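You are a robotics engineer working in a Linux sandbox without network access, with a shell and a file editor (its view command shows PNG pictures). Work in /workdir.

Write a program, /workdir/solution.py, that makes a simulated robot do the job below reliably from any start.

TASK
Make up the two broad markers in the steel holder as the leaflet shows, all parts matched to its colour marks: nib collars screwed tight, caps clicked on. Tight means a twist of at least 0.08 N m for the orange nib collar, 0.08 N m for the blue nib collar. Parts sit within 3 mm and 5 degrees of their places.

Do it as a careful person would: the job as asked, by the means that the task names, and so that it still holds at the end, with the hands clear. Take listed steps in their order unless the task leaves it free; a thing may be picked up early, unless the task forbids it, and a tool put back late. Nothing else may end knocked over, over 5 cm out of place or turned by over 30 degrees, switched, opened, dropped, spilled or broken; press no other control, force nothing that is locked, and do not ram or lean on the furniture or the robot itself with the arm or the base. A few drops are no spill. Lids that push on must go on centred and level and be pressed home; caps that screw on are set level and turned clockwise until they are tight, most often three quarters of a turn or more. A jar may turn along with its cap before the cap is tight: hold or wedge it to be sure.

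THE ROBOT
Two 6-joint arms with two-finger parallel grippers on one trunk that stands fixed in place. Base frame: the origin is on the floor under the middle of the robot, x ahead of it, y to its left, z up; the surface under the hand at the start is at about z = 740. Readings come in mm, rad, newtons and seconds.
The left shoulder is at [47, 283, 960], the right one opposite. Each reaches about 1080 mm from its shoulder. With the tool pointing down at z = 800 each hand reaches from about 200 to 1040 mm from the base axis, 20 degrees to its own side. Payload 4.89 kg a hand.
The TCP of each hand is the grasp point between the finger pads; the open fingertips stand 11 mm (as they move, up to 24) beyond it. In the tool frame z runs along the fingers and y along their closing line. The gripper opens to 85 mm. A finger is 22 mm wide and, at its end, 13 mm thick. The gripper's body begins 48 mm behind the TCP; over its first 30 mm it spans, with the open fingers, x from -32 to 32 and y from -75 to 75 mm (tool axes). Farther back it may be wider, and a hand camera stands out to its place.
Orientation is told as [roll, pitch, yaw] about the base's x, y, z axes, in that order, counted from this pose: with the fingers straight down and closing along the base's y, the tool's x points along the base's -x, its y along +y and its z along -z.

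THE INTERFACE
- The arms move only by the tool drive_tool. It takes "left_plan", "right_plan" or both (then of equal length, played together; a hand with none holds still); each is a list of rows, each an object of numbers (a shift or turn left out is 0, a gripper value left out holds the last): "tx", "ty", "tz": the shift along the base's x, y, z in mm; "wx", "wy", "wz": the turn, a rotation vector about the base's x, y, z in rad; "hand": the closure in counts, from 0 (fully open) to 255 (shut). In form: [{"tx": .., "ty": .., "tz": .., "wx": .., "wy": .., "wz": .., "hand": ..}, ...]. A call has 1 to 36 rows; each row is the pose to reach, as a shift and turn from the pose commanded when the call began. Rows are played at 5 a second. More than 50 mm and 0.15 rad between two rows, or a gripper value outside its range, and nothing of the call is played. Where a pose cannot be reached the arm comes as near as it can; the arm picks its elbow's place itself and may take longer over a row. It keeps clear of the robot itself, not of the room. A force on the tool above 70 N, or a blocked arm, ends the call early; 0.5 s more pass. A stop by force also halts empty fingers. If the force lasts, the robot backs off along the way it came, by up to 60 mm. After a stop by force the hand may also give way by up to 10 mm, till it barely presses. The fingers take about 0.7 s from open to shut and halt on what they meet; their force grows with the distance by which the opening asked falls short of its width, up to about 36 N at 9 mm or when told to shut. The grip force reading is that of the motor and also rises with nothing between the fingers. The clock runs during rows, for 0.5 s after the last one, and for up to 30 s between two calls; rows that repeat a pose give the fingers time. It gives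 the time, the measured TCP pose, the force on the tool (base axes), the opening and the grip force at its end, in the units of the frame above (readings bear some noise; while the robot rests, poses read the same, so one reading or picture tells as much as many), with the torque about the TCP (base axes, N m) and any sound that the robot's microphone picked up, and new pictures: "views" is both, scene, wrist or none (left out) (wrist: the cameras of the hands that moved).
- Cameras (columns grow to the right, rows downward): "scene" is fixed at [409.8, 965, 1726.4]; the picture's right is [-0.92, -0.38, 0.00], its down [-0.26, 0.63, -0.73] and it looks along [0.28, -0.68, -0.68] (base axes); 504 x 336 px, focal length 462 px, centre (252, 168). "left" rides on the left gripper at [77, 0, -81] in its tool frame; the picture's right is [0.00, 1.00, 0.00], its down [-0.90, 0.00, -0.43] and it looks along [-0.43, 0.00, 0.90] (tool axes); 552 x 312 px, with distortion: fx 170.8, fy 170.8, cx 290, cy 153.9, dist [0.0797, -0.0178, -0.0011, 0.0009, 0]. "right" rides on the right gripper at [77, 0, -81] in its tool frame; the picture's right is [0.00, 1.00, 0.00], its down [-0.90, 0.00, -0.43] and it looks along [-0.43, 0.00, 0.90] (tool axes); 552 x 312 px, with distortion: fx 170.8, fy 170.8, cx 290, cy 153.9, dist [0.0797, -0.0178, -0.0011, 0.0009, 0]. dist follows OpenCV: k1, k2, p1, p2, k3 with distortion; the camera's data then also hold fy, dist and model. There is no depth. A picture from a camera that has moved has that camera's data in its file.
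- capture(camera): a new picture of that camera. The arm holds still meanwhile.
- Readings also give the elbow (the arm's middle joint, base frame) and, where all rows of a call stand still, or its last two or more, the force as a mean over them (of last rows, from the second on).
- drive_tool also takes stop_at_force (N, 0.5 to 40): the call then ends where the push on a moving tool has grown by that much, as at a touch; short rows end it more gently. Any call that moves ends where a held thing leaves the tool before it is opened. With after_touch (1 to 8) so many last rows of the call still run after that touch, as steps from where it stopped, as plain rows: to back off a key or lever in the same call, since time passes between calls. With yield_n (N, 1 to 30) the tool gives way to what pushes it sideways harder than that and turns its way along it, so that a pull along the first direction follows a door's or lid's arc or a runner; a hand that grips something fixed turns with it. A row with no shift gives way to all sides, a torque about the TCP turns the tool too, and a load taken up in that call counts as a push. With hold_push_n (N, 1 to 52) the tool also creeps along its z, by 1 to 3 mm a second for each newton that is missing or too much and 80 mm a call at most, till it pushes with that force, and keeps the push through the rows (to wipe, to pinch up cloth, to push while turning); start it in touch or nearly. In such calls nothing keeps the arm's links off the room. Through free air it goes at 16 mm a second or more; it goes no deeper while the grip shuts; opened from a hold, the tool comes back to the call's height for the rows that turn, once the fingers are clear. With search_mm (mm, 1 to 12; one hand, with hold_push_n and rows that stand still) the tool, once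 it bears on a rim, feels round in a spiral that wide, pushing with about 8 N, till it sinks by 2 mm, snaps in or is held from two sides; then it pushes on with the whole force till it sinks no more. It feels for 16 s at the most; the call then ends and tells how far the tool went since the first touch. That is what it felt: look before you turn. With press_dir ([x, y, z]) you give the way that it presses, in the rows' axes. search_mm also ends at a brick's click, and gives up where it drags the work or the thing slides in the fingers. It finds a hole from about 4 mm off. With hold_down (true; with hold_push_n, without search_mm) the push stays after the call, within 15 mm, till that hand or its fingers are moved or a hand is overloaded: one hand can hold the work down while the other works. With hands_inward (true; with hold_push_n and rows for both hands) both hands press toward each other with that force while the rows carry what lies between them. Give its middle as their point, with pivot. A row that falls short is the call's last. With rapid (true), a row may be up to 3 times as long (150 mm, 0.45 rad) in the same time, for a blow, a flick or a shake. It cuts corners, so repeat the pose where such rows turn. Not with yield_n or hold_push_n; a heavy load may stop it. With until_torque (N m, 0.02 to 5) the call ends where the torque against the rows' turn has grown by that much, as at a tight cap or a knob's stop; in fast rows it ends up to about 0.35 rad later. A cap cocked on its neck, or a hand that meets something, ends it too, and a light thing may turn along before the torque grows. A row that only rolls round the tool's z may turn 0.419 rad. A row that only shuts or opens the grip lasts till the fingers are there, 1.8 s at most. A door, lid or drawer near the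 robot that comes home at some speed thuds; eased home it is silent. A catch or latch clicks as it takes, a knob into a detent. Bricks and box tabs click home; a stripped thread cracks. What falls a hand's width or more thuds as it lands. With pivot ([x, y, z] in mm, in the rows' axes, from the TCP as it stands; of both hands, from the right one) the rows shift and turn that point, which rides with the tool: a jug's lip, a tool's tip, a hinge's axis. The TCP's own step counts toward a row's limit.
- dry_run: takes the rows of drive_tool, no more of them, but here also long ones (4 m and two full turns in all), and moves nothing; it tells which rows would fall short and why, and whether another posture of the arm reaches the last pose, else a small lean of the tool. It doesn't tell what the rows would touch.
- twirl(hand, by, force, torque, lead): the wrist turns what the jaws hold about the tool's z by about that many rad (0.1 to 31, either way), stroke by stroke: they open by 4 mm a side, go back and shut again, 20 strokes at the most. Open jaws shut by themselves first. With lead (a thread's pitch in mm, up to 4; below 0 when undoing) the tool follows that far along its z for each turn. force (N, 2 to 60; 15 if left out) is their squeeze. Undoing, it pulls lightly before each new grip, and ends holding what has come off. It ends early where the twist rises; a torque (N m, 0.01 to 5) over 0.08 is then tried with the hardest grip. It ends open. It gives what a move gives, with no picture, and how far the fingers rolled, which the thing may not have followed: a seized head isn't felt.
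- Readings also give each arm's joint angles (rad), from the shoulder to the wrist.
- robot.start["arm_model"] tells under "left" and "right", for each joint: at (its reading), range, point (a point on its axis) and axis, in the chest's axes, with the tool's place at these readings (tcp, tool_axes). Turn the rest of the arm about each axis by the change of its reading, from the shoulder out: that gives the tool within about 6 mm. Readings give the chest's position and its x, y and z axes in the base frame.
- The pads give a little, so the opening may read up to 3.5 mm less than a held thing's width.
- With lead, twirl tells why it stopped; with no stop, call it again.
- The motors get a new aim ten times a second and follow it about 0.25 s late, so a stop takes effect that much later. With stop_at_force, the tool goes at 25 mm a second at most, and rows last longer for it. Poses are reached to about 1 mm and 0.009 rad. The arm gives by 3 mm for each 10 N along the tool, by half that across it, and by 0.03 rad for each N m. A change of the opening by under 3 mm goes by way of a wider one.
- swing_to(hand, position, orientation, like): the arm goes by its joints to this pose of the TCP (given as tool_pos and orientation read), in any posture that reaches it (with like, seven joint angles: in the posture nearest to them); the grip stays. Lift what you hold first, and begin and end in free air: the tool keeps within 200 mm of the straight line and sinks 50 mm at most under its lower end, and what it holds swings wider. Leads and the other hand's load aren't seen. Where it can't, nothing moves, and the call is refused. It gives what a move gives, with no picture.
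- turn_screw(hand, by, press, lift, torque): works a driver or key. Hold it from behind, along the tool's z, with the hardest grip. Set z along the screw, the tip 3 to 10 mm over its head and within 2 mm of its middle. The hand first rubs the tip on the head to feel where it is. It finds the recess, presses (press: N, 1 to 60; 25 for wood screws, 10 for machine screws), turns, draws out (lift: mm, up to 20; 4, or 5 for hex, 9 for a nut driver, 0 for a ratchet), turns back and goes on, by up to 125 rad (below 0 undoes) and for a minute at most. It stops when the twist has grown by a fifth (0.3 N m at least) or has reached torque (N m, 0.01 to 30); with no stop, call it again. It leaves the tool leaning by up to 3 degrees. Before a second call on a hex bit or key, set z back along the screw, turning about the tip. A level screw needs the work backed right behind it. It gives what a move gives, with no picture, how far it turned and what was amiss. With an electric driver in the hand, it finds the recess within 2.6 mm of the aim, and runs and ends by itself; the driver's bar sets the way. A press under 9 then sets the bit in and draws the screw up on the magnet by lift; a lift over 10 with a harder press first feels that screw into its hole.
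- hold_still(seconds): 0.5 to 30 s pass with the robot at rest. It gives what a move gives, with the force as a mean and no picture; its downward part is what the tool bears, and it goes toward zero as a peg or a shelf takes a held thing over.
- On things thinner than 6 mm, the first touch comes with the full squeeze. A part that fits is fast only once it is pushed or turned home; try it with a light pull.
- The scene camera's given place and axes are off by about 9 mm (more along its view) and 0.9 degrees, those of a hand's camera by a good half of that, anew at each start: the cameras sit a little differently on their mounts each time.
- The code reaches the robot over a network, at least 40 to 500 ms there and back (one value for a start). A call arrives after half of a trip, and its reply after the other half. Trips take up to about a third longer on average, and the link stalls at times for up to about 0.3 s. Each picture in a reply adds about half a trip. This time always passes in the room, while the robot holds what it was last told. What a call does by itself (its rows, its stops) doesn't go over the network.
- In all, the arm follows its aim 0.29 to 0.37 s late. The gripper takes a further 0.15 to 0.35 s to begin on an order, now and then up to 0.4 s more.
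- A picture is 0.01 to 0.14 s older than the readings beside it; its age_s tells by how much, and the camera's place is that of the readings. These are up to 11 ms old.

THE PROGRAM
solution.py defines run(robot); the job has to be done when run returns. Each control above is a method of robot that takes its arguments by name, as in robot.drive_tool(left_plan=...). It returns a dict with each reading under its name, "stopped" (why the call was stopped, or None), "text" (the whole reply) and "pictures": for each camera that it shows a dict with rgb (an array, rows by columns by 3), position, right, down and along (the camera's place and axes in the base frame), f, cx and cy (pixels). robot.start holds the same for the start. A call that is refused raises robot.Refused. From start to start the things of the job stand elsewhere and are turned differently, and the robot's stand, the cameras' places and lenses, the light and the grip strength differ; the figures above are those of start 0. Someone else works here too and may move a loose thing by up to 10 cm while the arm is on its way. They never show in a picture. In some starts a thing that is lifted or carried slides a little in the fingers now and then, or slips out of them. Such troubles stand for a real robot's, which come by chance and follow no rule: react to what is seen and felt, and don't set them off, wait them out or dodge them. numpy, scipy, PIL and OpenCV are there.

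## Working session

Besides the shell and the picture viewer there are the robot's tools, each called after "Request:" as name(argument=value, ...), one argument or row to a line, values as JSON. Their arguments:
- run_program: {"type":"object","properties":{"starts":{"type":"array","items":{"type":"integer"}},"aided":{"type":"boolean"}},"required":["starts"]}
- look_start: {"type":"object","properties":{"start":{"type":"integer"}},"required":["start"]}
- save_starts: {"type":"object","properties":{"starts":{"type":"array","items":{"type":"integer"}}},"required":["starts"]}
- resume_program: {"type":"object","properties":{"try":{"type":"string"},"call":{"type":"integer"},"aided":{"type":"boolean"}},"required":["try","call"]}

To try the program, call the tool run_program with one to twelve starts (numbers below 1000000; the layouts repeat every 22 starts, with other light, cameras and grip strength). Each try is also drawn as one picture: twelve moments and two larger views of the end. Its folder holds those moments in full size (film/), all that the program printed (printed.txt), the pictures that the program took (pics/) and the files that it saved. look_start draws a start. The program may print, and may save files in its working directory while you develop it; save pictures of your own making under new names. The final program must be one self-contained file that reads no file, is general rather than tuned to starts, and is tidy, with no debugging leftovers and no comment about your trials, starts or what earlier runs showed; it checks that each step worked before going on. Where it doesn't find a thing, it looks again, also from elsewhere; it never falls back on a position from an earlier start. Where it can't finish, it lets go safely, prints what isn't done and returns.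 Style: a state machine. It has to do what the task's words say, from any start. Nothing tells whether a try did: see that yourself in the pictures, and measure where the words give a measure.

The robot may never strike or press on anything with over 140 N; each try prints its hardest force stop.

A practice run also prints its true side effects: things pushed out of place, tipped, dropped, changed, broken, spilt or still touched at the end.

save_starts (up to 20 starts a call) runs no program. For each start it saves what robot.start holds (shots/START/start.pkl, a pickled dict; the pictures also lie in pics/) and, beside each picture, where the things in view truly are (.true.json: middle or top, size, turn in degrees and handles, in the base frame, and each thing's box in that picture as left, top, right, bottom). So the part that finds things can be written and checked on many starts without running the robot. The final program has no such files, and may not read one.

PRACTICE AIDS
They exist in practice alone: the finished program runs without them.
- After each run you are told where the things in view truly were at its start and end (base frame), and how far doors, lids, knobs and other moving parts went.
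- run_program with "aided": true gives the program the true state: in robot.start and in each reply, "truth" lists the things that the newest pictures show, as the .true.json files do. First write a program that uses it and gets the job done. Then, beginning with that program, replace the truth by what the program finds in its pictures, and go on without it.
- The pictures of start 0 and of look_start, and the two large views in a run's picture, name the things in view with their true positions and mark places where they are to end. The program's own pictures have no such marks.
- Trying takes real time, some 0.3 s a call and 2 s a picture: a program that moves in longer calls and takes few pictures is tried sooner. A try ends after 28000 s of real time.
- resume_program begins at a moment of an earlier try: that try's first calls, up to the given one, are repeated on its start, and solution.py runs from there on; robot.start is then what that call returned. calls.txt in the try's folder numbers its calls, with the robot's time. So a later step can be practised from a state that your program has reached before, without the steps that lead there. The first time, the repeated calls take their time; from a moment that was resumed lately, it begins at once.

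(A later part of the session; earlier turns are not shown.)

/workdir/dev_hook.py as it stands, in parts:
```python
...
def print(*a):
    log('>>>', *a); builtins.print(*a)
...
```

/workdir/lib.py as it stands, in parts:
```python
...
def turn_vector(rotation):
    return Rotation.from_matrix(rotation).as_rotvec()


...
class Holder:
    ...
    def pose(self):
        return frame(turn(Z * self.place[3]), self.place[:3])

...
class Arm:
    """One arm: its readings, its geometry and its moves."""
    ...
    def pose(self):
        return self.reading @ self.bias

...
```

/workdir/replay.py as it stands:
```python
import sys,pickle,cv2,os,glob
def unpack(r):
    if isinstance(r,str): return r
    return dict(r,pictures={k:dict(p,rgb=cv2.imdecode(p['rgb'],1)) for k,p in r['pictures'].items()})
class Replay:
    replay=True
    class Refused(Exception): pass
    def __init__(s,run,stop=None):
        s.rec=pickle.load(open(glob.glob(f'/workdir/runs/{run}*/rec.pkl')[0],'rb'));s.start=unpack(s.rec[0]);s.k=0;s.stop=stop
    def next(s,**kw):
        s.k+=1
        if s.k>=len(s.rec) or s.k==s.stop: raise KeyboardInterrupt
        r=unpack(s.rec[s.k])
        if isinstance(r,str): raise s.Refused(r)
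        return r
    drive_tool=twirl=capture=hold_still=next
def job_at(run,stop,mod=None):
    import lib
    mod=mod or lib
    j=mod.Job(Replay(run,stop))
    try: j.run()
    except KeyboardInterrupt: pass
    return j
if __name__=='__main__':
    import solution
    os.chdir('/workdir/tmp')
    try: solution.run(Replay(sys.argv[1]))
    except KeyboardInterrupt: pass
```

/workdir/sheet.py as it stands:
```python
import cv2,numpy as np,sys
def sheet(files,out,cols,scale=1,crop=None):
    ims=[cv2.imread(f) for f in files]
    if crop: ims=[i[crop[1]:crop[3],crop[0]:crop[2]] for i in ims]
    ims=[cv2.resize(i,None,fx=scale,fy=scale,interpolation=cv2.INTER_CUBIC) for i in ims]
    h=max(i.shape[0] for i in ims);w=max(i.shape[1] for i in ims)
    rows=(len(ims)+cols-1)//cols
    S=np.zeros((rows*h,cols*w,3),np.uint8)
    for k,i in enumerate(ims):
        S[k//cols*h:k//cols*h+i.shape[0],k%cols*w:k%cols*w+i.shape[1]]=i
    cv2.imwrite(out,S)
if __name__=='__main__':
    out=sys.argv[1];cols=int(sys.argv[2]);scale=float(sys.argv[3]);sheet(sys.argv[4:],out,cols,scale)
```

```bash
cd /workdir; sed -n 1,150p runs/013_start5/log.txt | cut -c1-230
```

```text
[0s cpu 1] SURVEY 
    #1 drive r 14  [ 521.  -471.  1009.8] f [0.5 0.5 1. ] gap 85.3  
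    #2 drive l 12  [ 683.9  228.4 1000.3] f [ 0.2  0.8 -0.6] gap 85.5  
    #3 drive l 1 {'views': 'wrist'} [ 684.   228.5 1000.4] f [-0.5  0.3  0.5] gap 85.5  pic 4
    #4 drive l 9  [845.7 201.2 997.4] f [0.  0.8 0.6] gap 85.5  
    #5 drive l 1 {'views': 'wrist'} [845.7 201.2 997.5] f [-0.1 -0.2  0.7] gap 85.5  pic 5
    #6 drive l 15  [ 519.8  469.5 1011.1] f [ 0.1 -0.1  0.1] gap 85.5  
    #7 drive r 15  [ 843.9 -200.  1000.1] f [ 0.  -0.2  0.1] gap 85.3  
    #8 drive r 1 {'views': 'wrist'} [ 843.9 -200.1 1000.3] f [-0.2  0.  -0.1] gap 85.3  pic 6
    #9 drive r 9  [ 682.4 -232.2 1000.3] f [-0.9  0.1 -0.5] gap 85.3  
    #10 drive r 1 {'views': 'wrist'} [ 682.5 -232.1 1000.2] f [0.3 0.5 0.3] gap 85.3  pic 7
[24s cpu 3] CALIBRATE 
    #11 drive r 19  [716.1 164.8 900. ] f [-0.6  1.3 -0.2] gap 85.3  
    #12 drive r 1 {'views': 'wrist'} [716.1 164.7 900.1] f [ 0.3 -0.7  0.3] gap 85.3  pic 8
    #13 drive r 18  [651.4 127.5 885.3] f [0.7 0.5 0.5] gap 85.3  
    #14 drive r 1 {'views': 'wrist'} [651.4 127.5 885.3] f [ 0.5  0.6 -1. ] gap 85.3  pic 9
    #15 drive r 2  [651.  127.4 890.1] f [-0.4  0.   0. ] gap 85.3  
    #16 drive r 8  [740.9 127.3 925.5] f [ 0.1 -0.4  0.7] gap 85.3  
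    #17 drive r 1 {'views': 'wrist'} [740.8 127.3 925.7] f [ 0.3 -0.6  0.3] gap 85.3  pic 10
    #18 drive r 15  [738.  108.1 915.3] f [ 0.3 -0.5 -0.3] gap 85.3  
    #19 drive r 1 {'views': 'wrist'} [738.  108.1 915.2] f [0.4 0.6 1. ] gap 85.3  pic 11
    #20 drive r 15  [743.4 128.  914.5] f [0. 0. 0.] gap 85.3  
    #21 drive r 1 {'views': 'wrist'} [743.4 127.9 914.6] f [0.2 0.1 0.4] gap 85.3  pic 12
    #22 drive r 2  [743.4 127.8 916.8] f [0.2 0.3 0.5] gap 85.3  
    #23 drive r 18  [ 563.3 -349.8  993.7] f [ 0.6  1.  -0.3] gap 85.3  
    #24 drive r 8  [ 520.  -469.6 1009.8] f [-0.2 -0.9 -1. ] gap 85.3  
    #25 drive l 17  [742.8  66.6 897.4] f [0.  0.2 0.7] gap 85.5  
    #26 drive l 1 {'views': 'wrist'} [742.8  66.7 897.4] f [-0.3  0.1  0. ] gap 85.5  pic 13
    #27 drive l 15  [651.2 127.2 885.6] f [-1.  -0.2  0. ] gap 85.5  
    #28 drive l 1 {'views': 'wrist'} [651.1 127.2 885.6] f [ 0.3 -0.4  0.8] gap 85.5  pic 14
    #29 drive l 2  [652.  127.5 891. ] f [-0.8 -0.4 -0.4] gap 85.5  
    #30 drive l 8  [738.5 125.8 925.6] f [ 0.6  0.  -0.9] gap 85.5  
    #31 drive l 1 {'views': 'wrist'} [738.5 125.8 925.7] f [0.6 0.3 0.3] gap 85.5  pic 15
    #32 drive l 15  [736.3 147.7 913.2] f [0.3 0.4 0.6] gap 85.5  
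    #33 drive l 1 {'views': 'wrist'} [736.3 147.7 913.2] f [ 0.   0.4 -0.4] gap 85.5  pic 16
    #34 drive l 15  [742.7 129.  913.3] f [-0.7 -0.2  1.1] gap 85.5  
    #35 drive l 1 {'views': 'wrist'} [742.7 129.  913.4] f [-0.5 -0.2  0.6] gap 85.5  pic 17
      .calibrate [ 30  87  94  92  36  91  95  76  99  99  96  92  70  97 100  96] place [725.7 125.  784.1   0. ]
[83s cpu 11] LOCATE 
      .find_part orange cartridge views 16 (array([840.9,  93. , 798.1]), array([-0.,  0.,  1.]))
      .find_part blue cartridge views 16 (array([840.6, 157. , 797.4]), array([ 0., -0.,  1.]))
      .find_part orange barrel views 16 (array([672.5, 272.2, 793.2]), array([0., 0., 1.]))
      .find_part blue barrel views 16 (array([748.9, 387.4, 785.1]), array([0., 0., 1.]))
      .find_part orange cap views 16 (array([756. , -78.4, 766.6]), array([0., 0., 1.]))
      .find_part blue cap views 16 (array([636.8, 153.1, 766.5]), array([0., 0., 1.]))
      .find_part orange collar views 16 (array([607.9,  63. , 767. ]), array([0., 0., 1.]))
      .find_part blue collar views 16 (array([646.9,   3.9, 775.1]), array([0., 0., 1.]))
      = orange barrel belief-truth [-0.5  0.2  0.2] tilt 0/0 age 0
      = blue barrel belief-truth [-0.1  1.4  0.1] tilt 0/0 age 0
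      = orange cartridge belief-truth [-0.1  0.   0.1] tilt 0/0 age 0
      = blue cartridge belief-truth [-0.4  0.  -0.6] tilt 1/0 age 0
      = orange collar belief-truth [-0.1 -0.   0. ] tilt 0/0 age 0
      = blue collar belief-truth [-0.1 -0.1  0.1] tilt 0/0 age 0
      = orange cap belief-truth [ 0.  -0.4  0.6] tilt 0/0 age 0
      = blue cap belief-truth [-0.2  0.1  0.5] tilt 0/0 age 0
[83s cpu 28] CHOOSE 
      .adopt left cost 0.2 take[lean 0 az 0 yaw -39 z 828] leave[lean 0 az 0 yaw 0 z 836] SEAT
[83s cpu 29] APPROACH orange barrel
    #36 drive l 19  [673.  271.4 897.8] f [-0.2 -0.5 -0.7] gap 46.5  
    #37 drive l 1 {'views': 'wrist'} [673.  271.4 897.8] f [-1.2  0.  -0.1] gap 46.5  pic 18
      .presence orange collar 0.65
      .refine orange barrel 0.91 [673.1 272.  793.1]
    #38 drive l 5  [672.7 272.4 869.7] f [ 0.2  0.2 -1. ] gap 46.5  
    #39 drive l 1 {'views': 'wrist'} [672.7 272.4 869.8] f [-0.2  0.2 -0.2] gap 46.5  pic 19
      .refine orange barrel 0.94 [673.3 271.9 793.1]
      .refine blue cap 0.84 [636.9 153.  766.6]
      = orange barrel belief-truth [ 0.3 -0.1  0.1] tilt 0/0 age 0
      = aim-pose [ 0.6 -0.4 -0.1]
[116s cpu 30] GRASP orange barrel
    #40 drive l 2  [673.9 272.9 869.7] f [-0.7  0.8  0.3] gap 46.5  
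    #41 drive l 2  [672.7 272.6 869.7] f [-0.2  0.4 -0.6] gap 46.5  
    #42 drive l 2  [673.3 271.7 869.7] f [-0.7 -0.7 -0.1] gap 46.5  
    #43 drive l 10 {'stop_at_force': 5} [672.4 270.9 827.5] f [0.5 1.1 0.5] gap 46.5  
    #44 drive l 2  [672.4 270.9 827.7] f [1.6 0.4 0.1] gap 46.5  
    #45 drive l 2  [673.2 272.  827.5] f [1.2 0.7 0.3] gap 46.5  
    #46 drive l 1  [673.2 272.  827.5] f [0.4 0.9 0.9] gap 31.8  
    #47 drive l 1 {'views': 'wrist'} [673.2 272.  827.5] f [0.7 0.7 0. ] gap 31.8  pic 20
      .best_fit orange barrel n=1 share 0.73
      .see_grip middle [ 0.8 -0.  32.4] pitch 1.3
      = orange barrel belief-truth [-0.   0.3  0.2] tilt 0/0 age 0
      = aim-pose [ 0.4 -0.4 -0.2]
[128s cpu 30] TRANSFER orange barrel
    #48 drive l 4  [674.4 271.3 848.2] f [ 0.3  0.6 -0.2] gap 31.8  
    #49 drive l 11  [726.  165.1 884.3] f [ 0.4  0.3 -0.5] gap 31.8  
    #50 drive l 1 {'views': 'wrist'} [726.  165.1 884.3] f [ 0.  -0.1 -0.9] gap 31.8  pic 21
      .best_fit orange barrel n=1 share 0.71
      .see_grip middle [ 0.6 -0.  33.2] pitch 0.6
      .track_holder True [725.7 125.  784.1   0. ]
      = orange barrel belief-truth [-0.1  0.2 -0.2] tilt 0/0 age 0
      = aim-pose [-0.3 -0.   1.2]
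[134s cpu 31] LOWER orange barrel
    #51 drive l 3  [727.3 164.5 865.9] f [-0.1  1.   0.1] gap 31.8  
    #52 drive l 2  [724.9 165.6 869. ] f [ 0.4 -0.2 -0.1] gap 31.8  
    #53 drive l 2  [725.9 166.1 867.6] f [-0.3  0.3 -0.5] gap 31.8  
    #54 drive l 2  [725.9 165.3 867.2] f [ 0.4 -0.1 -0.6] gap 31.8  
    #55 drive l 9 {'stop_at_force': 4} [725.5 164.4 835.7] f [-0.1 -0.3  0.3] gap 31.8 stopped in row 9 (left hand): the force on the tool changed by as much as was asked; the commanded pose now lies on the row's line, as far alon
      = orange barrel belief-truth [-0.5  0.4  0.2] tilt 0/0 age 0
      = aim-pose [0. 0. 0.]
[141s cpu 31] RELEASE orange barrel
    #56 drive l 1  [725.5 164.4 835.7] f [0.1 0.  0. ] gap 46.6  
      = orange barrel belief-truth [-0.5  0.4  0.2] tilt 0/0 age 0
      = aim-pose [0. 0. 0.]
[143s cpu 31] INSPECT orange barrel
    #57 drive l 6  [725.9 163.7 883.3] f [ 0.  -0.6  0.5] gap 46.6  
    #58 drive l 8  [691.8 164.4 895.6] f [ 0.   0.3 -0.2] gap 46.6  
    #59 drive l 1 {'views': 'wrist'} [691.8 164.4 895.6] f [-0.2 -0.3 -1.1] gap 46.6  pic 22
    #60 drive l 12  [711.5 199.5 895.8] f [ 0.3  0.2 -0.1] gap 46.6  
    #61 drive l 1 {'views': 'wrist'} [711.5 199.5 895.8] f [-0.1  0.1 -0.4] gap 46.6  pic 23
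      .track_holder True [725.5 124.8 784.1   0.3]
      .best_fit orange barrel n=8 share 0.86
      .fit_in_seat True over 0.9 at [725.4 164.7 756.9]
      = orange barrel belief-truth [-0.6  0.7  0.9] tilt 0/0 age 0
      = aim-pose [ 1.1 -0.3  0.6]
[152s cpu 32] CHOOSE orange barrel
      .adopt left cost 0.3 take[lean 0 az 0 yaw -34 z 820] leave[lean 0 az 0 yaw -90 z 836] SEAT
[152s cpu 33] APPROACH blue barrel
    #62 drive l 10  [749.7 386.2 888.5] f [ 1.1 -0.1 -0.8] gap 46.6  
    #63 drive l 1 {'views': 'wrist'} [749.7 386.2 888.5] f [ 0.2  0.3 -0.6] gap 46.6  pic 24
      .refine blue barrel 0.86 [749.7 386.5 785.1]
    #64 drive l 5  [751.1 385.9 860.5] f [-0.4  0.3  0.1] gap 46.6  
    #65 drive l 1 {'views': 'wrist'} [751.  385.8 860.8] f [-0.6  0.6 -0.2] gap 46.6  pic 25
      .presence orange cap 0.45
      .refine blue barrel 0.91 [749.8 386.4 785.1]
      = blue barrel belief-truth [0.8 0.4 0.1] tilt 0/0 age 0
      = aim-pose [-1.2  0.9  0.9]
[161s cpu 34] GRASP blue barrel
    #66 drive l 2  [751.  385.8 860.8] f [-0.6  0.7  0. ] gap 46.6  
    #67 drive l 2  [749.8 387.2 862.5] f [-0.4  0.1  0. ] gap 46.6  
    #68 drive l 2  [748.6 386.7 862.6] f [-0.7 -0.9  0. ] gap 46.6  
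    #69 drive l 2  [750.  386.2 860.5] f [-0.3 -0.1  0.3] gap 46.6  
    #70 drive l 2  [750.1 386.2 861.6] f [-1.   0.7 -0.2] gap 46.6  
    #71 drive l 10 {'stop_at_force': 5} [750.2 386.5 819.4] f [0.1 0.6 0.8] gap 46.6  
    #72 drive l 2  [750.1 386.5 819.4] f [-0.2 -0.5  0.1] gap 46.6  
    #73 drive l 1  [750.1 386.5 819.5] f [ 0.3  0.6 -0.3] gap 32.0  
    #74 drive l 1 {'views': 'wrist'} [750.1 386.5 819.5] f [0.  0.  0.4] gap 32.0  pic 26
      .best_fit blue barrel n=1 share 0.75
      .see_grip middle [ 0.9 -0.  32.9] pitch 0.6
      = blue barrel belief-truth [-0.2 -0.5  0.1] tilt 0/0 age 0
      = aim-pose [-0.  -0.2 -0.1]
[174s cpu 34] TRANSFER blue barrel
    #75 drive l 4  [748.4 387.1 847.6] f [ 0.1  0.5 -0.2] gap 32.0  
    #76 drive l 16  [726.3  85.7 885.8] f [ 0.7 -0.4 -0.9] gap 32.0  
    #77 drive l 1 {'views': 'wrist'} [726.3  85.8 885.8] f [ 0.3  0.7 -0.6] gap 32.0  pic 27
      .best_fit blue barrel n=1 share 0.71
      .see_grip middle [ 0.9 -0.  33.1] pitch 0.4
      .track_holder True [725.7 124.9 784.1   0.2]
      = blue barrel belief-truth [-0.9  0.   0.5] tilt 0/0 age 0
      = aim-pose [-0.2 -1.4 -0.4]
[181s cpu 34] LOWER blue barrel
    #78 drive l 3  [727.6  86.  866.9] f [-0.2  0.  -0.3] gap 32.0  
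```

View /workdir/runs/013_start5/film.png

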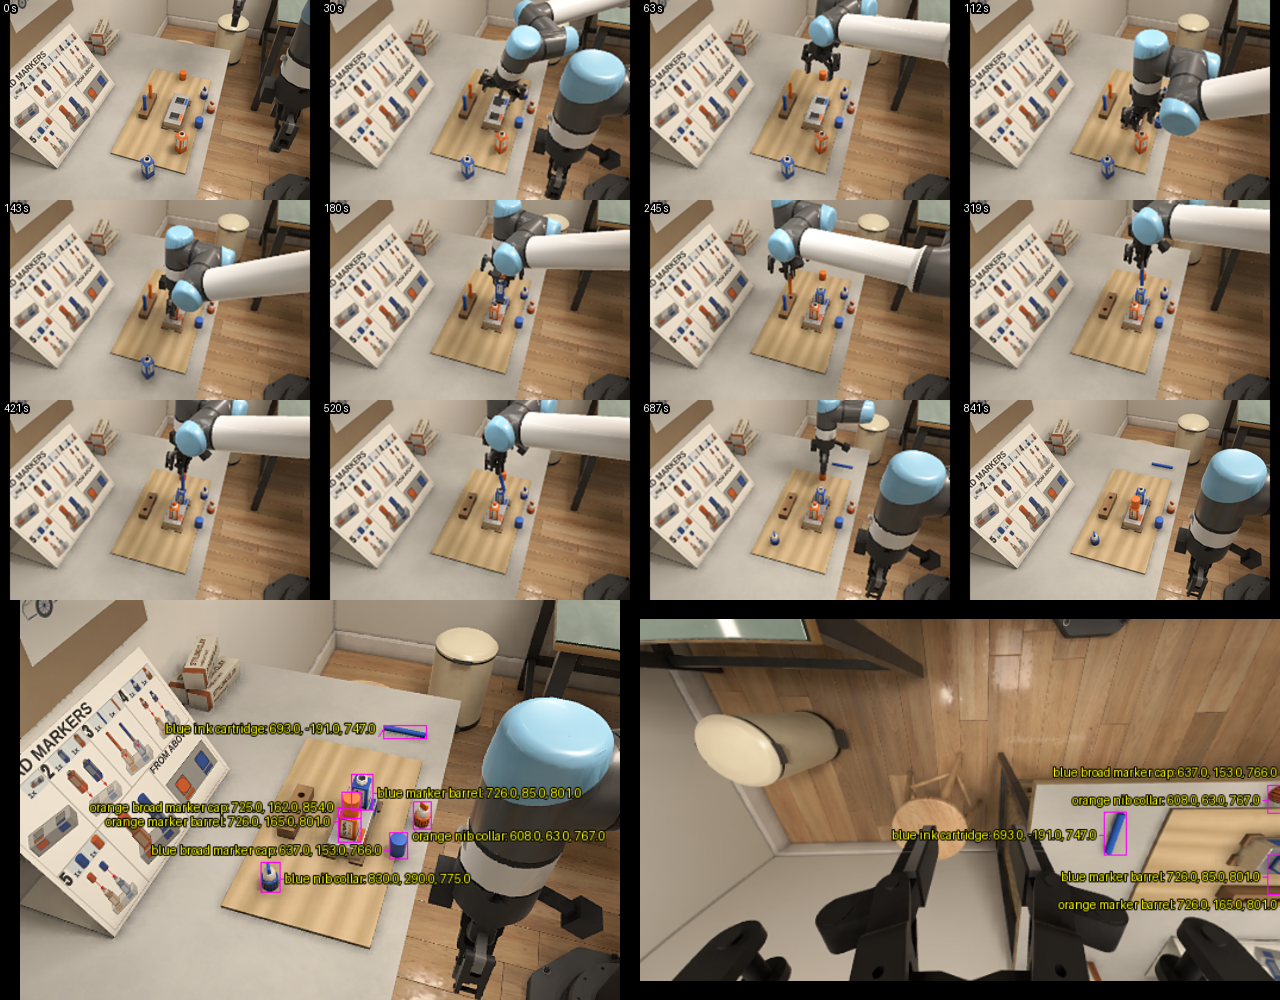

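```bash
cd /workdir; grep -n "^\[" runs/013_start5/log.txt | awk '{printf "%s%s %s %s %s; ", $1,"",$4,$5,$6}' | cut -c1-3000; echo; awk '/APPROACH orange cartridge/{p=1} p{print; if(++n>125) exit}' runs/013_start5/log.txt | cut -c1-200 | grep -v "drive l 2  "
```

```text
1:[0s SURVEY  ; 12:[24s CALIBRATE  ; 39:[83s LOCATE  ; 56:[83s CHOOSE  ; 58:[83s APPROACH orange barrel; 69:[116s GRASP orange barrel; 82:[128s TRANSFER orange barrel; 91:[134s LOWER orange barrel; 99:[141s RELEASE orange barrel; 103:[143s INSPECT orange barrel; 114:[152s CHOOSE orange barrel; 116:[152s APPROACH blue barrel; 126:[161s GRASP blue barrel; 140:[174s TRANSFER blue barrel; 149:[181s LOWER blue barrel; 157:[190s RELEASE blue barrel; 161:[191s INSPECT blue barrel; 172:[203s CHOOSE blue barrel; 174:[203s APPROACH orange cartridge; 185:[223s GRASP orange cartridge; 205:[242s TRANSFER orange cartridge; 216:[248s TRANSFER orange cartridge; 226:[252s LOWER orange cartridge; 233:[260s RELEASE orange cartridge; 237:[262s INSPECT orange cartridge; 249:[272s CHOOSE orange cartridge; 251:[272s APPROACH blue cartridge; 260:[289s GRASP blue cartridge; 282:[310s TRANSFER blue cartridge; 292:[316s TRANSFER blue cartridge; 300:[319s LOWER blue cartridge; 318:[370s RECOVER blue cartridge; 321:[370s TRANSFER blue cartridge; 332:[374s TRANSFER blue cartridge; 340:[377s LOWER blue cartridge; 358:[427s RECOVER blue cartridge; 362:[427s TRANSFER blue cartridge; 372:[434s TRANSFER blue cartridge; 381:[439s LOWER blue cartridge; 404:[495s RECOVER blue cartridge; 407:[495s TRANSFER blue cartridge; 419:[499s TRANSFER blue cartridge; 431:[506s TRANSFER blue cartridge; 439:[510s LOWER blue cartridge; 456:[545s RELEASE blue cartridge; 460:[547s INSPECT blue cartridge; 471:[556s RECOVER blue cartridge; 473:[556s CHOOSE blue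 cartridge; 474:[556s LOCATE blue cartridge; 485:[562s LOCATE blue cartridge; 496:[567s LOCATE blue cartridge; 507:[567s CHOOSE blue cartridge; 509:[567s MAKE_ROOM blue cartridge; 513:[567s APPROACH blue collar; 524:[584s GRASP blue collar; 538:[597s TRANSFER blue collar; 546:[604s LOWER blue collar; 551:[607s RELEASE blue collar; 555:[608s CHOOSE blue collar; 557:[608s APPROACH blue cartridge; 569:[630s GRASP blue cartridge; 589:[649s TRANSFER blue cartridge; 601:[657s TRANSFER blue cartridge; 609:[666s LOWER blue cartridge; 617:[672s RELEASE blue cartridge; 621:[673s CHOOSE blue cartridge; 623:[673s MAKE_ROOM blue cartridge; 627:[673s APPROACH orange cap; 638:[688s GRASP orange cap; 656:[704s TRANSFER orange cap; 666:[709s TRANSFER orange cap; 675:[716s LOWER orange cap; 682:[722s CLICK orange cap; 700:[744s RELEASE orange cap; 704:[745s INSPECT orange cap; 717:[761s RECOVER orange cap; 719:[761s CHOOSE orange cap; 720:[761s LOCATE orange cap; 731:[766s LOCATE orange cap; 742:[772s LOCATE orange cap; 755:[781s LOCATE orange cap; 767:[787s LOCATE orange cap; 779:[792s LOCATE orange cap; 793:[802s LOCATE orange cap; 805:[806s LOCATE orange cap; 819:[811s LOCATE orange cap; 833:[820s LOCATE orange cap; 847:[829s LOCATE orange cap; 859:[835s LOCATE orange cap; 870:[835s GIVE_UP orange cap; 872:[835s FINISH orange cap; 

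[203s cpu 46] APPROACH orange cartridge
    #89 drive l 19  [841.7  92.6 921.6] f [0.3 0.5 0.2] gap 27.6  
    #90 drive l 1 {'views': 'wrist'} [841.7  92.6 921.6] f [ 0.  -0.5  0.4] gap 27.6  pic 30
      .refine orange cartridge 0.80 [840.4  92.9 798.1]
    #91 drive l 6  [841.9  93.6 879.1] f [-0.4 -0.2  0.6] gap 27.6  
    #92 drive l 1 {'views': 'wrist'} [841.9  93.5 879.3] f [0.7 0.  0.8] gap 27.6  pic 31
      .presence blue collar 0.61
      .refine orange cartridge 0.91 [839.5  94.2 797.6]
      .refine blue cartridge 0.94 [840.5 157.1 797.9]
      = orange cartridge belief-truth [-1.5  1.2 -0.4] tilt 2/0 age 0
      = aim-pose [-0.5 -0.8  0.6]
[223s cpu 47] GRASP orange cartridge
    #93 drive l 3  [842.2  93.4 879.3] f [-0.7  0.5 -0.7] gap 27.6  
    #100 drive l 7 {'stop_at_force': 5} [841.5  92.  852. ] f [-0.2  1.2 -0.2] gap 27.6  
    #106 drive l 1  [842.   92.5 851.8] f [-0.3 -0.1  0.3] gap 13.0  
    #107 drive l 1 {'views': 'wrist'} [842.1  92.5 851.8] f [-0.8  0.5  0. ] gap 13.0  pic 32
      .best_fit orange cartridge n=1 share 0.51
      .see_grip middle [ 1.4 -0.  52.9] pitch 1.4
      = orange cartridge belief-truth [-1.9  1.3 -0.1] tilt 2/0 age 0
      = aim-pose [-0.3  0.3  0.2]
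[242s cpu 47] TRANSFER orange cartridge
    #108 drive l 6  [841.7  93.2 896.3] f [ 0.6 -0.6 -0.2] gap 13.0  
    #109 drive l 11  [725.7 164.3 967.9] f [ 1.1 -0.3 -0.1] gap 13.0  
    #110 drive l 1 {'views': 'wrist'} [725.8 164.3 967.8] f [-0.2  0.3  0.2] gap 13.0  pic 33
      .presence orange collar 0.61
      .best_fit orange cartridge n=1 share 0.74
      .see_grip middle [ 1.5 -0.  49.9] pitch 4.8
>>> the orange cartridge has slid in the fingers
      .adopt left cost 1.6 take[lean 0 az 0 yaw -17 z 968] leave[lean 3 az 150 yaw -30 z 875] SEAT
      = orange cartridge belief-truth [-2.1  0.7  3. ] tilt 3/3 age 0
      = aim-pose [0.4 0.2 1.9]
[248s cpu 48] TRANSFER orange cartridge
    #111 drive l 7  [728.2 162.7 965.4] f [-0.9 -0.1 -0.1] gap 13.0  
    #112 drive l 1 {'views': 'wrist'} [728.2 162.8 965.4] f [ 0.4 -0.8  0.1] gap 13.0  pic 34
      .presence orange collar 0.50
      .presence orange cap 0.57
      .best_fit orange cartridge n=1 share 0.72
      .see_grip middle [ 1.4 -0.  50.2] pitch 4.8
      .track_holder True [725.2 125.  784.1   0.3]
      = orange cartridge belief-truth [-2.3  1.6  3.1] tilt 0/1 age 0
      = aim-pose [0.6 0.4 1.7]
[252s cpu 48] LOWER orange cartridge
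    #113 drive l 3  [728.  162.6 948.7] f [-0.6 -0.7  1.2] gap 13.0  
    #116 drive l 16 {'stop_at_force': 4} [729.  163.8 874.4] f [ 0.1  0.  -0.6] gap 13.0  
      = orange cartridge belief-truth [-2.4  1.6  3.1] tilt 0/1 age 0
      = aim-pose [0. 0. 0.]
[260s cpu 48] RELEASE orange cartridge
    #117 drive l 1  [729.  163.9 874.4] f [ 0.1  0.5 -0.5] gap 27.8  
      = orange cartridge belief-truth [-1.4  0.6 15.1] tilt 0/0 age 0
      = aim-pose [ 0.  -0.1 -0. ]
[262s cpu 48] INSPECT orange cartridge
    #118 drive l 5  [729.1 163.9 911.7] f [0.1 0.3 0.4] gap 27.8  
    #119 drive l 11  [691.  164.2 906.5] f [ 0.  -1.1  0.1] gap 27.8  
    #120 drive l 1 {'views': 'wrist'} [691.  164.2 906.5] f [ 0.8 -0.1 -0.5] gap 27.8  pic 35
    #121 drive l 12  [712.1 199.2 905.2] f [-0.2  0.6 -0.7] gap 27.8  
    #122 drive l 1 {'views': 'wrist'} [712.1 199.1 905.3] f [0.5 0.1 0.4] gap 27.8  pic 36
      .presence orange collar 0.69
      .track_holder True [724.9 124.9 784.1   0.4]
      .best_fit orange cartridge n=23 share 0.69
      .fit_in_seat True over 1.2 at [725.4 165.  761.3]
      = orange cartridge belief-truth [-1.5  0.   1. ] tilt 0/0 age 0
      = aim-pose [-0.1  0.1  0.3]
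[272s cpu 50] CHOOSE orange cartridge
      .adopt left cost 1.1 take[lean 0 az 0 yaw -4 z 853] leave[lean 0 az 0 yaw -15 z 879] SEAT
[272s cpu 58] APPROACH blue cartridge
    #123 drive l 12  [840.8 156.4 923.2] f [-0.5  0.6  0.8] gap 27.8  
    #124 drive l 1 {'views': 'wrist'} [841.2 156.6 922.9] f [ 0.3  0.1 -0.5] gap 27.8  pic 37
      .refine blue cartridge 0.79 [840.9 157.1 797.8]
    #125 drive l 6  [840.8 155.8 880.3] f [0.6 0.6 0.6] gap 27.8  
    #126 drive l 1 {'views': 'wrist'} [840.8 155.7 880.4] f [ 0.8 -0.1 -0.6] gap 27.8  pic 38
      .refine blue cartridge 0.90 [842.4 157.2 796.9]
      = blue cartridge belief-truth [ 1.4  0.2 -1.1] tilt 3/0 age 0
      = aim-pose [-0.9  0.9 -0.6]
[289s cpu 59] GRASP blue cartridge
    #127 drive l 3  [840.8 155.7 880.3] f [ 0.   0.1 -0.5] gap 27.8  
    #134 drive l 7 {'stop_at_force': 5} [840.7 156.6 852.4] f [0.  0.8 0. ] gap 27.8  
    #142 drive l 1  [839.6 154.9 851.9] f [-0.1  1.2  0.3] gap 12.9  
    #143 drive l 1 {'views': 'wrist'} [839.7 154.9 851.9] f [0.6 0.3 0. ] gap 12.9  pic 39
      .best_fit blue cartridge n=1 share 0.54
      .see_grip middle [ 3.3 -0.  53.2] pitch -2.4
      = blue cartridge belief-truth [ 1.4 -0.8 -0.9] tilt 3/1 age 0
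      = aim-pose [ 0.3  1.8 -0.4]
[310s cpu 59] TRANSFER blue cartridge
    #144 drive l 6  [839.9 156.1 898.1] f [ 0.2 -0.3 -0.2] gap 12.9  
    #145 drive l 10  [724.8  84.5 970.9] f [ 0.2  0.  -0.6] gap 12.9  
    #146 drive l 1 {'views': 'wrist'} [724.8  84.5 970.8] f [ 0.6 -0.6 -0.4] gap 12.9  pic 40
      .best_fit blue cartridge n=1 share 0.67
      .see_grip middle [ 3.7 -0.  51.8] pitch -1.0
>>> the blue cartridge has slid in the fingers
      .adopt left cost 0.7 take[lean 0 az 0 yaw -14 z 971] leave[lean 1 az 0 yaw -30 z 877] SEAT
      = blue cartridge belief-truth [ 0.4 -0.2  0.4] tilt 1/3 age 0
      = aim-pose [ 0.6  0.2 -0.1]
[316s cpu 60] TRANSFER blue cartridge
    #147 drive l 7  [727.3  83.9 969.5] f [-0.5  0.8  0. ] gap 12.9  
    #148 drive l 1 {'views': 'wrist'} [727.2  83.9 969.5] f [ 0.4 -0.9 -0.3] gap 12.9  pic 41
      .best_fit blue cartridge n=1 share 0.67
      .see_grip middle [ 3.3 -0.  52.6] pitch -1.0
      .track_holder True [725.4 125.1 784.1   0.3]
      = blue cartridge belief-truth [ 0.8 -1.  -0.2] tilt 0/4 age 0
      = aim-pose [-0.3  0.1 -0. ]
```

```bash
cd /workdir; sed -n 300,470p runs/013_start5/log.txt | grep -v "drive l 2  " | sed -e 's/; the commanded pose.*//' -e "s/'hold_push_n'/push/; s/'stop_at_force'/stop/; s/the left tool went since the first touch/went/; s/stopped in row//" | cut -c1-250 | grep -v "aim-pose\|presence\|views\|best_fit" | head -75; ls runs/013_start5/pics | sed -n '60,70p'
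```

```text
[319s cpu 60] LOWER blue cartridge
    #149 drive l 3  [727.7  82.7 951.7] f [0.3 0.8 0.9] gap 12.9  
    #153 drive l 16 {stop: 4} [727.8  84.  947.6] f [ 0.  -0.4  0.2] gap 12.9  3 (left hand): the force on the tool changed by as much as was asked
    #154 drive l 5 {push: 10, 'search_mm': 4} [727.9  84.3 946.5] f [ 0.5 -0.2  9. ] gap 12.9 went: [0.2, -0.3, -0.9] 
    #155 drive l 3  [727.7  84.8 946.7] f [ 1.  -1.2  5. ] gap 12.9  
    #156 drive l 3  [727.8  84.8 946.9] f [ 1.3 -0.7  0.8] gap 12.9  
    #157 drive l 15 {stop: 4} [728.1  84.2 946.7] f [ 0.5 -0.5  1.4] gap 12.9  2 (left hand): the force on the tool changed by as much as was asked
    #158 drive l 5 {push: 10, 'search_mm': 4} [727.9  84.8 946. ] f [ 0.2 -1.2  8. ] gap 12.9 went: [0.5, 0.4, -0.6] 
    #159 drive l 3  [726.9  84.7 946.1] f [ 0.4 -0.2  2.8] gap 12.9  
    #160 drive l 3  [727.   84.6 946.1] f [ 0.4 -1.   3. ] gap 12.9  
    #161 drive l 3  [727.   84.5 946.2] f [ 0.5 -0.3  0. ] gap 12.9  
    #162 drive l 15 {stop: 4} [727.1  84.8 946.2] f [ 0.5 -1.4  1.7] gap 12.9  3 (left hand): the force on the tool changed by as much as was asked
      = blue cartridge belief-truth [ 1.6 -0.5 -1.5] tilt 0/6 age 0
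>>> lower: the blue cartridge stopped 85 mm too high
[370s cpu 60] RECOVER blue cartridge
      = blue cartridge belief-truth [ 1.6 -0.5 -1.5] tilt 0/6 age 0
[370s cpu 60] TRANSFER blue cartridge
    #163 drive l 4  [728.2  85.8 968.6] f [-1.1  0.2 -0.6] gap 12.9  
    #164 drive l 3  [727.5  84.4 968.3] f [ 0.7 -0.3 -0.4] gap 12.9  
      .see_grip middle [ 2.7 -0.  52.4] pitch -2.5
>>> the blue cartridge has slid in the fingers
      .adopt left cost 0.6 take[lean 1 az 0 yaw -13 z 969] leave[lean 0 az 0 yaw -30 z 878] SEAT
      = blue cartridge belief-truth [ 2.5 -1.3 -1.3] tilt 2/6 age 0
[374s cpu 61] TRANSFER blue cartridge
    #166 drive l 4  [725.8  86.  969.5] f [-0.1  0.   0. ] gap 12.9  
      .see_grip middle [ 2.8 -0.  52.6] pitch -2.9
      .track_holder True [725.3 125.1 784.1   0.2]
      = blue cartridge belief-truth [ 2.  -1.2 -1.6] tilt 0/4 age 0
[377s cpu 61] LOWER blue cartridge
    #168 drive l 3  [725.1  85.3 952.5] f [ 0.2  0.5 -0.5] gap 12.9  
    #170 drive l 16 {stop: 4} [725.   85.1 946.3] f [-0.4 -0.6  0.5] gap 12.9  3 (left hand): the force on the tool changed by as much as was asked
    #171 drive l 5 {push: 10, 'search_mm': 4} [725.2  84.8 945.5] f [-0.4 -1.7  9.2] gap 12.9 went: [0.2, -0.3, -0.7] 
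    #172 drive l 3  [724.5  85.3 945.6] f [-0.6 -0.2  4.6] gap 12.9  
    #173 drive l 3  [724.6  86.  946.1] f [ 0.2  0.2 -0.9] gap 12.9  
    #174 drive l 15 {stop: 4} [724.6  86.  946. ] f [ 0.1 -1.   2.1] gap 12.9  2 (left hand): the force on the tool changed by as much as was asked
    #175 drive l 3  [723.8  85.9 946.1] f [-0.6  0.4  0.9] gap 12.9  
    #176 drive l 5 {push: 10, 'search_mm': 4} [724.   84.7 945. ] f [ 0.5 -0.3  7.1] gap 12.9 went: [0.0, -0.9, -0.5] 
    #177 drive l 3  [724.1  85.1 945.5] f [ 0.6 -0.1  4.7] gap 12.9  
    #178 drive l 3  [723.5  85.2 945.2] f [ 0.6 -1.1  4.2] gap 12.9  
    #179 drive l 3  [724.2  85.1 945.3] f [ 0.6 -0.5  2. ] gap 12.9  
    #180 drive l 3  [724.2  85.1 945.4] f [ 0.1  0.1 -0.4] gap 12.9  
    #181 drive l 15 {stop: 4} [724.5  84.7 945.2] f [ 0.3 -0.5  0.9] gap 12.9  2 (left hand): the force on the tool changed by as much as was asked
      = blue cartridge belief-truth [ 3.2 -1.8 -2.9] tilt 0/6 age 0
>>> lower: the blue cartridge stopped 83 mm too high
[427s cpu 61] RECOVER blue cartridge
      .adopt left cost 0.1 take[lean 1 az 0 yaw -14 z 945] leave[lean 0 az 0 yaw -15 z 852] rest [840.  93. 750.] ax [0. 0. 1.]
      = blue cartridge belief-truth [ 3.2 -1.8 -2.9] tilt 0/6 age 0
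[427s cpu 63] TRANSFER blue cartridge
    #182 drive l 4  [725.5  85.3 970.8] f [ 0.1  0.1 -1. ] gap 12.9  
    #183 drive l 9  [839.5  94.2 899.5] f [-0.1  0.2 -0.2] gap 12.9  
      .see_grip middle [ 3.5 -0.  52.1] pitch -6.0
>>> the blue cartridge has slid in the fingers
      .adopt left cost 0.6 take[lean 0 az 0 yaw -14 z 900] leave[lean 4 az -30 yaw -30 z 878] SEAT
      = blue cartridge belief-truth [ 3.  -1.2 -2.4] tilt 4/7 age 0
[434s cpu 64] TRANSFER blue cartridge
    #186 drive l 9  [724.   87.4 970.4] f [ 0.5 -0.2  0.2] gap 12.9  
      .see_grip middle [ 4. -0. 52.] pitch -5.9
      .track_holder True [725.2 125.1 784.1   0.1]
      = blue cartridge belief-truth [ 3.  -2.2 -2.6] tilt 1/4 age 0
[439s cpu 64] LOWER blue cartridge
    #188 drive l 3  [723.2  87.5 952. ] f [-0.1  0.1  0. ] gap 12.9  
    #195 drive l 16 {stop: 4} [724.   86.4 945.3] f [0.9 0.1 1. ] gap 12.9  4 (left hand): the force on the tool changed by as much as was asked
    #196 drive l 5 {push: 10, 'search_mm': 4} [723.7  86.4 944.6] f [ 1.5 -2.4  7.4] gap 12.9 went: [-0.2, 0.0, -0.6] 
    #197 drive l 3  [723.2  86.1 944.8] f [ 1.9 -1.   5.3] gap 12.9  
    #198 drive l 3  [723.2  86.8 944.8] f [ 1.4 -0.3  4.1] gap 12.9  
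    #199 drive l 3  [723.4  86.7 944.8] f [0.3 0.3 2.8] gap 12.9  
    #200 drive l 3  [722.6  86.3 945.4] f [-0.2  0.7  0.5] gap 12.9  
    #201 drive l 15 {stop: 4} [722.7  86.4 945. ] f [0.3 0.1 1. ] gap 12.9  2 (left hand): the force on the tool changed by as much as was asked
    #202 drive l 5 {push: 10, 'search_mm': 4} [722.8  86.3 944.2] f [ 1.6 -0.6  7.7] gap 12.9 went: [0.0, -0.3, -0.5] 
    #203 drive l 3  [722.1  87.1 944.7] f [0.5 0.1 3.1] gap 12.9  
    #204 drive l 3  [722.1  87.1 944.7] f [-0.3  0.3  2.5] gap 12.9  
    #205 drive l 3  [722.1  87.1 944.8] f [ 0.9 -0.4  0.5] gap 12.9  
    #206 drive l 15 {stop: 4} [722.5  86.9 944.8] f [ 0.4 -0.8  0.6] gap 12.9  3 (left hand): the force on the tool changed by as much as was asked
      = blue cartridge belief-truth [ 4.3 -2.9 -3.2] tilt 0/8 age 0
>>> lower: the blue cartridge stopped 83 mm too high
114_left.png
116_left.json
116_left.png
132_left.json
132_left.png
136_left.json
136_left.png
138_left.json
138_left.png
147_left.json
147_left.png
```

```bash
cd /workdir; R=runs/013_start5/pics; ls $R | grep png | tr '\n' ' ' | cut -c1-900; python3 - <<'EOF'
from sheet import sheet
R='runs/013_start5/pics/'
sheet([R+f'{k:03d}_left.png' for k in (114,116,132,136,138,147)][:0] or [R+f for f in ['116_left.png','132_left.png','136_left.png','138_left.png']],'tmp/a.png',2,2,(140,20,440,260))
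EOF
```

```text
000_left.png 000_right.png 000_scene.png 004_left.png 006_left.png 010_right.png 013_right.png 016_right.png 019_right.png 022_right.png 025_right.png 028_right.png 035_left.png 037_left.png 041_left.png 044_left.png 046_left.png 050_left.png 052_left.png 062_left.png 065_left.png 076_left.png 079_left.png 081_left.png 084_left.png 094_left.png 098_left.png 108_left.png 111_left.png 114_left.png 116_left.png 132_left.png 136_left.png 138_left.png 147_left.png 149_left.png 152_left.png 154_left.png 172_left.png 175_left.png 178_left.png 197_left.png 199_left.png 218_left.png 221_left.png 246_left.png 249_left.png 251_left.png 271_left.png 273_left.png 275_left.png 277_left.png 280_left.png 282_left.png 291_left.png 294_left.png 302_right.png 304_right.png 319_right.png 323_right.png 326_right.png 335_right.png 338_right.png 351_right.png 354_right.png 357_right.png 382_left.png 384_left.p
```

View /workdir/tmp/a.png

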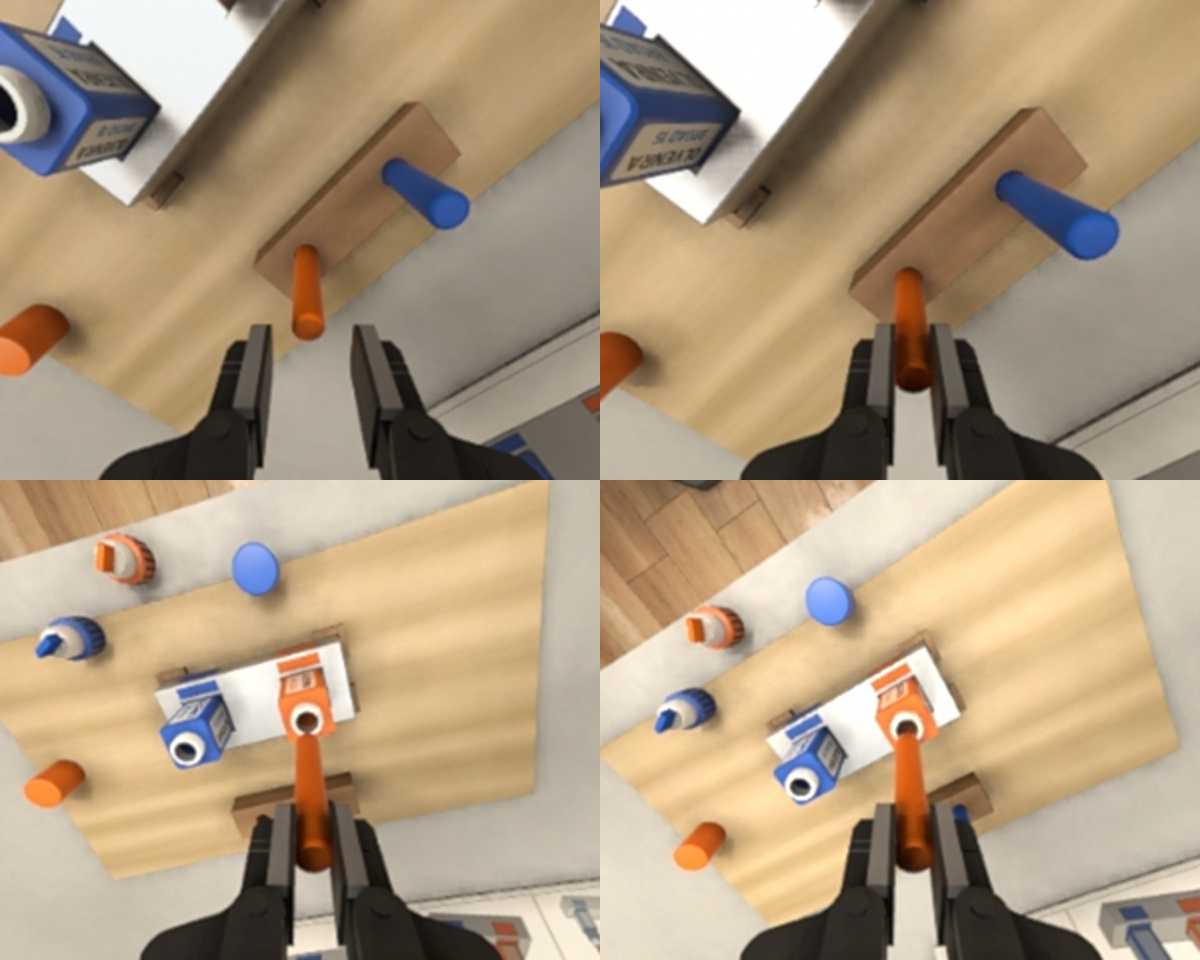

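```bash
cd /workdir; cat > tmp/q.py <<'EOF'
import sys;sys.path.insert(0,'/workdir')
import lib,numpy as np
from replay import *
np.set_printoptions(precision=2,suppress=True,linewidth=200)
old=lib.Arm.send
def send(s,poses,opening=None,relative=False,**o):
    r=old(s,poses,opening,relative,**o)
    k=s.robot.k
    if 93<=k<=106 or 127<=k<=143 or 49<=k<=55:
        print(k,len(poses),'rel' if relative else 'abs',poses[-1][:3,3] if relative else '', 'err',s.aim[:3,3]-s.pose[:3,3],1000*lib.turn_vector(s.aim[:3,:3]@s.pose[:3,:3].T),'dq',((np.array(r['left_joint angles'])-send.q)*1000).round(),'bias',s.bias[:3,3])
    send.q=np.array(r['left_joint angles'])
    return r
lib.Arm.send=send
job_at('013',145)
EOF
python3 tmp/q.py | cut -c1-200
```

```text
Traceback (most recent call last):
  File "/workdir/tmp/q.py", line 14, in <module>
    job_at('013',145)
    ~~~~~~^^^^^^^^^^^
  File "/workdir/replay.py", line 20, in job_at
    j=mod.Job(Replay(run,stop))
              ~~~~~~^^^^^^^^^^
  File "/workdir/replay.py", line 9, in __init__
    s.rec=pickle.load(open(glob.glob(f'/workdir/runs/{run}*/rec.pkl')[0],'rb'));s.start=unpack(s.rec[0]);s.k=0;s.stop=stop
                           ~~~~~~~~~~~~~~~~~~~~~~~~~~~~~~~~~~~~~~~~~~^^^
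IndexError: list index out of range
```

```bash
cd /workdir; ls -la runs/013_start5; cat runs/013_start5/printed.txt | tail -3; tail -3 runs/013_start5/calls.txt; cat runs/013_start5/pics/116_left.json | head -c 900; ls -la runs/012_start0/cal.pkl runs/006_start1/cal.pkl
```

```text
total 1776
drwxr-xr-x  4 agent agent    4096 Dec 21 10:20 .
drwxr-xr-x 20 agent agent    4096 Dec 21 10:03 ..
-rw-r--r--  1 agent agent    8387 Jan  1  1970 calls.txt
drwxr-xr-x  2 agent agent    4096 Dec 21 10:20 film
-rw-r--r--  1 agent agent 1629693 Jan  1  1970 film.png
-rw-r--r--  1 agent agent   58099 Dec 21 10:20 log.txt
drwxr-xr-x  2 agent agent    4096 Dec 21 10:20 pics
-rw-r--r--  1 agent agent     727 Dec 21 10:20 printed.txt
-rw-r--r--  1 agent agent   91543 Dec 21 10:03 solution.py
the orange cap is nowhere to be seen
not done: blue cartridge, orange collar, blue collar, orange cap, blue cap
clock 841 calls 371 pics 79 cpu 110
369 835.0 s drive_tool
370 836.7 s drive_tool
371 841.4 s drive_tool
{"position": [788.7, 149.0, 961.7], "right": [0.7174, 0.6966, -0.006], "down": [0.6328, -0.648, 0.4239], "along": [0.2914, -0.3079, -0.9057], "f": 170.8, "cx": 290.0, "cy": 153.9, "fy": 170.8, "dist": [0.0797, -0.0178, -0.0011, 0.0009, 0], "model": "radial", "age_s": 0.071}-rw-r--r-- 1 agent agent 22760989 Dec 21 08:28 runs/006_start1/cal.pkl
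-rw-r--r-- 1 agent agent  7245587 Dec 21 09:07 runs/012_start0/cal.pkl
```

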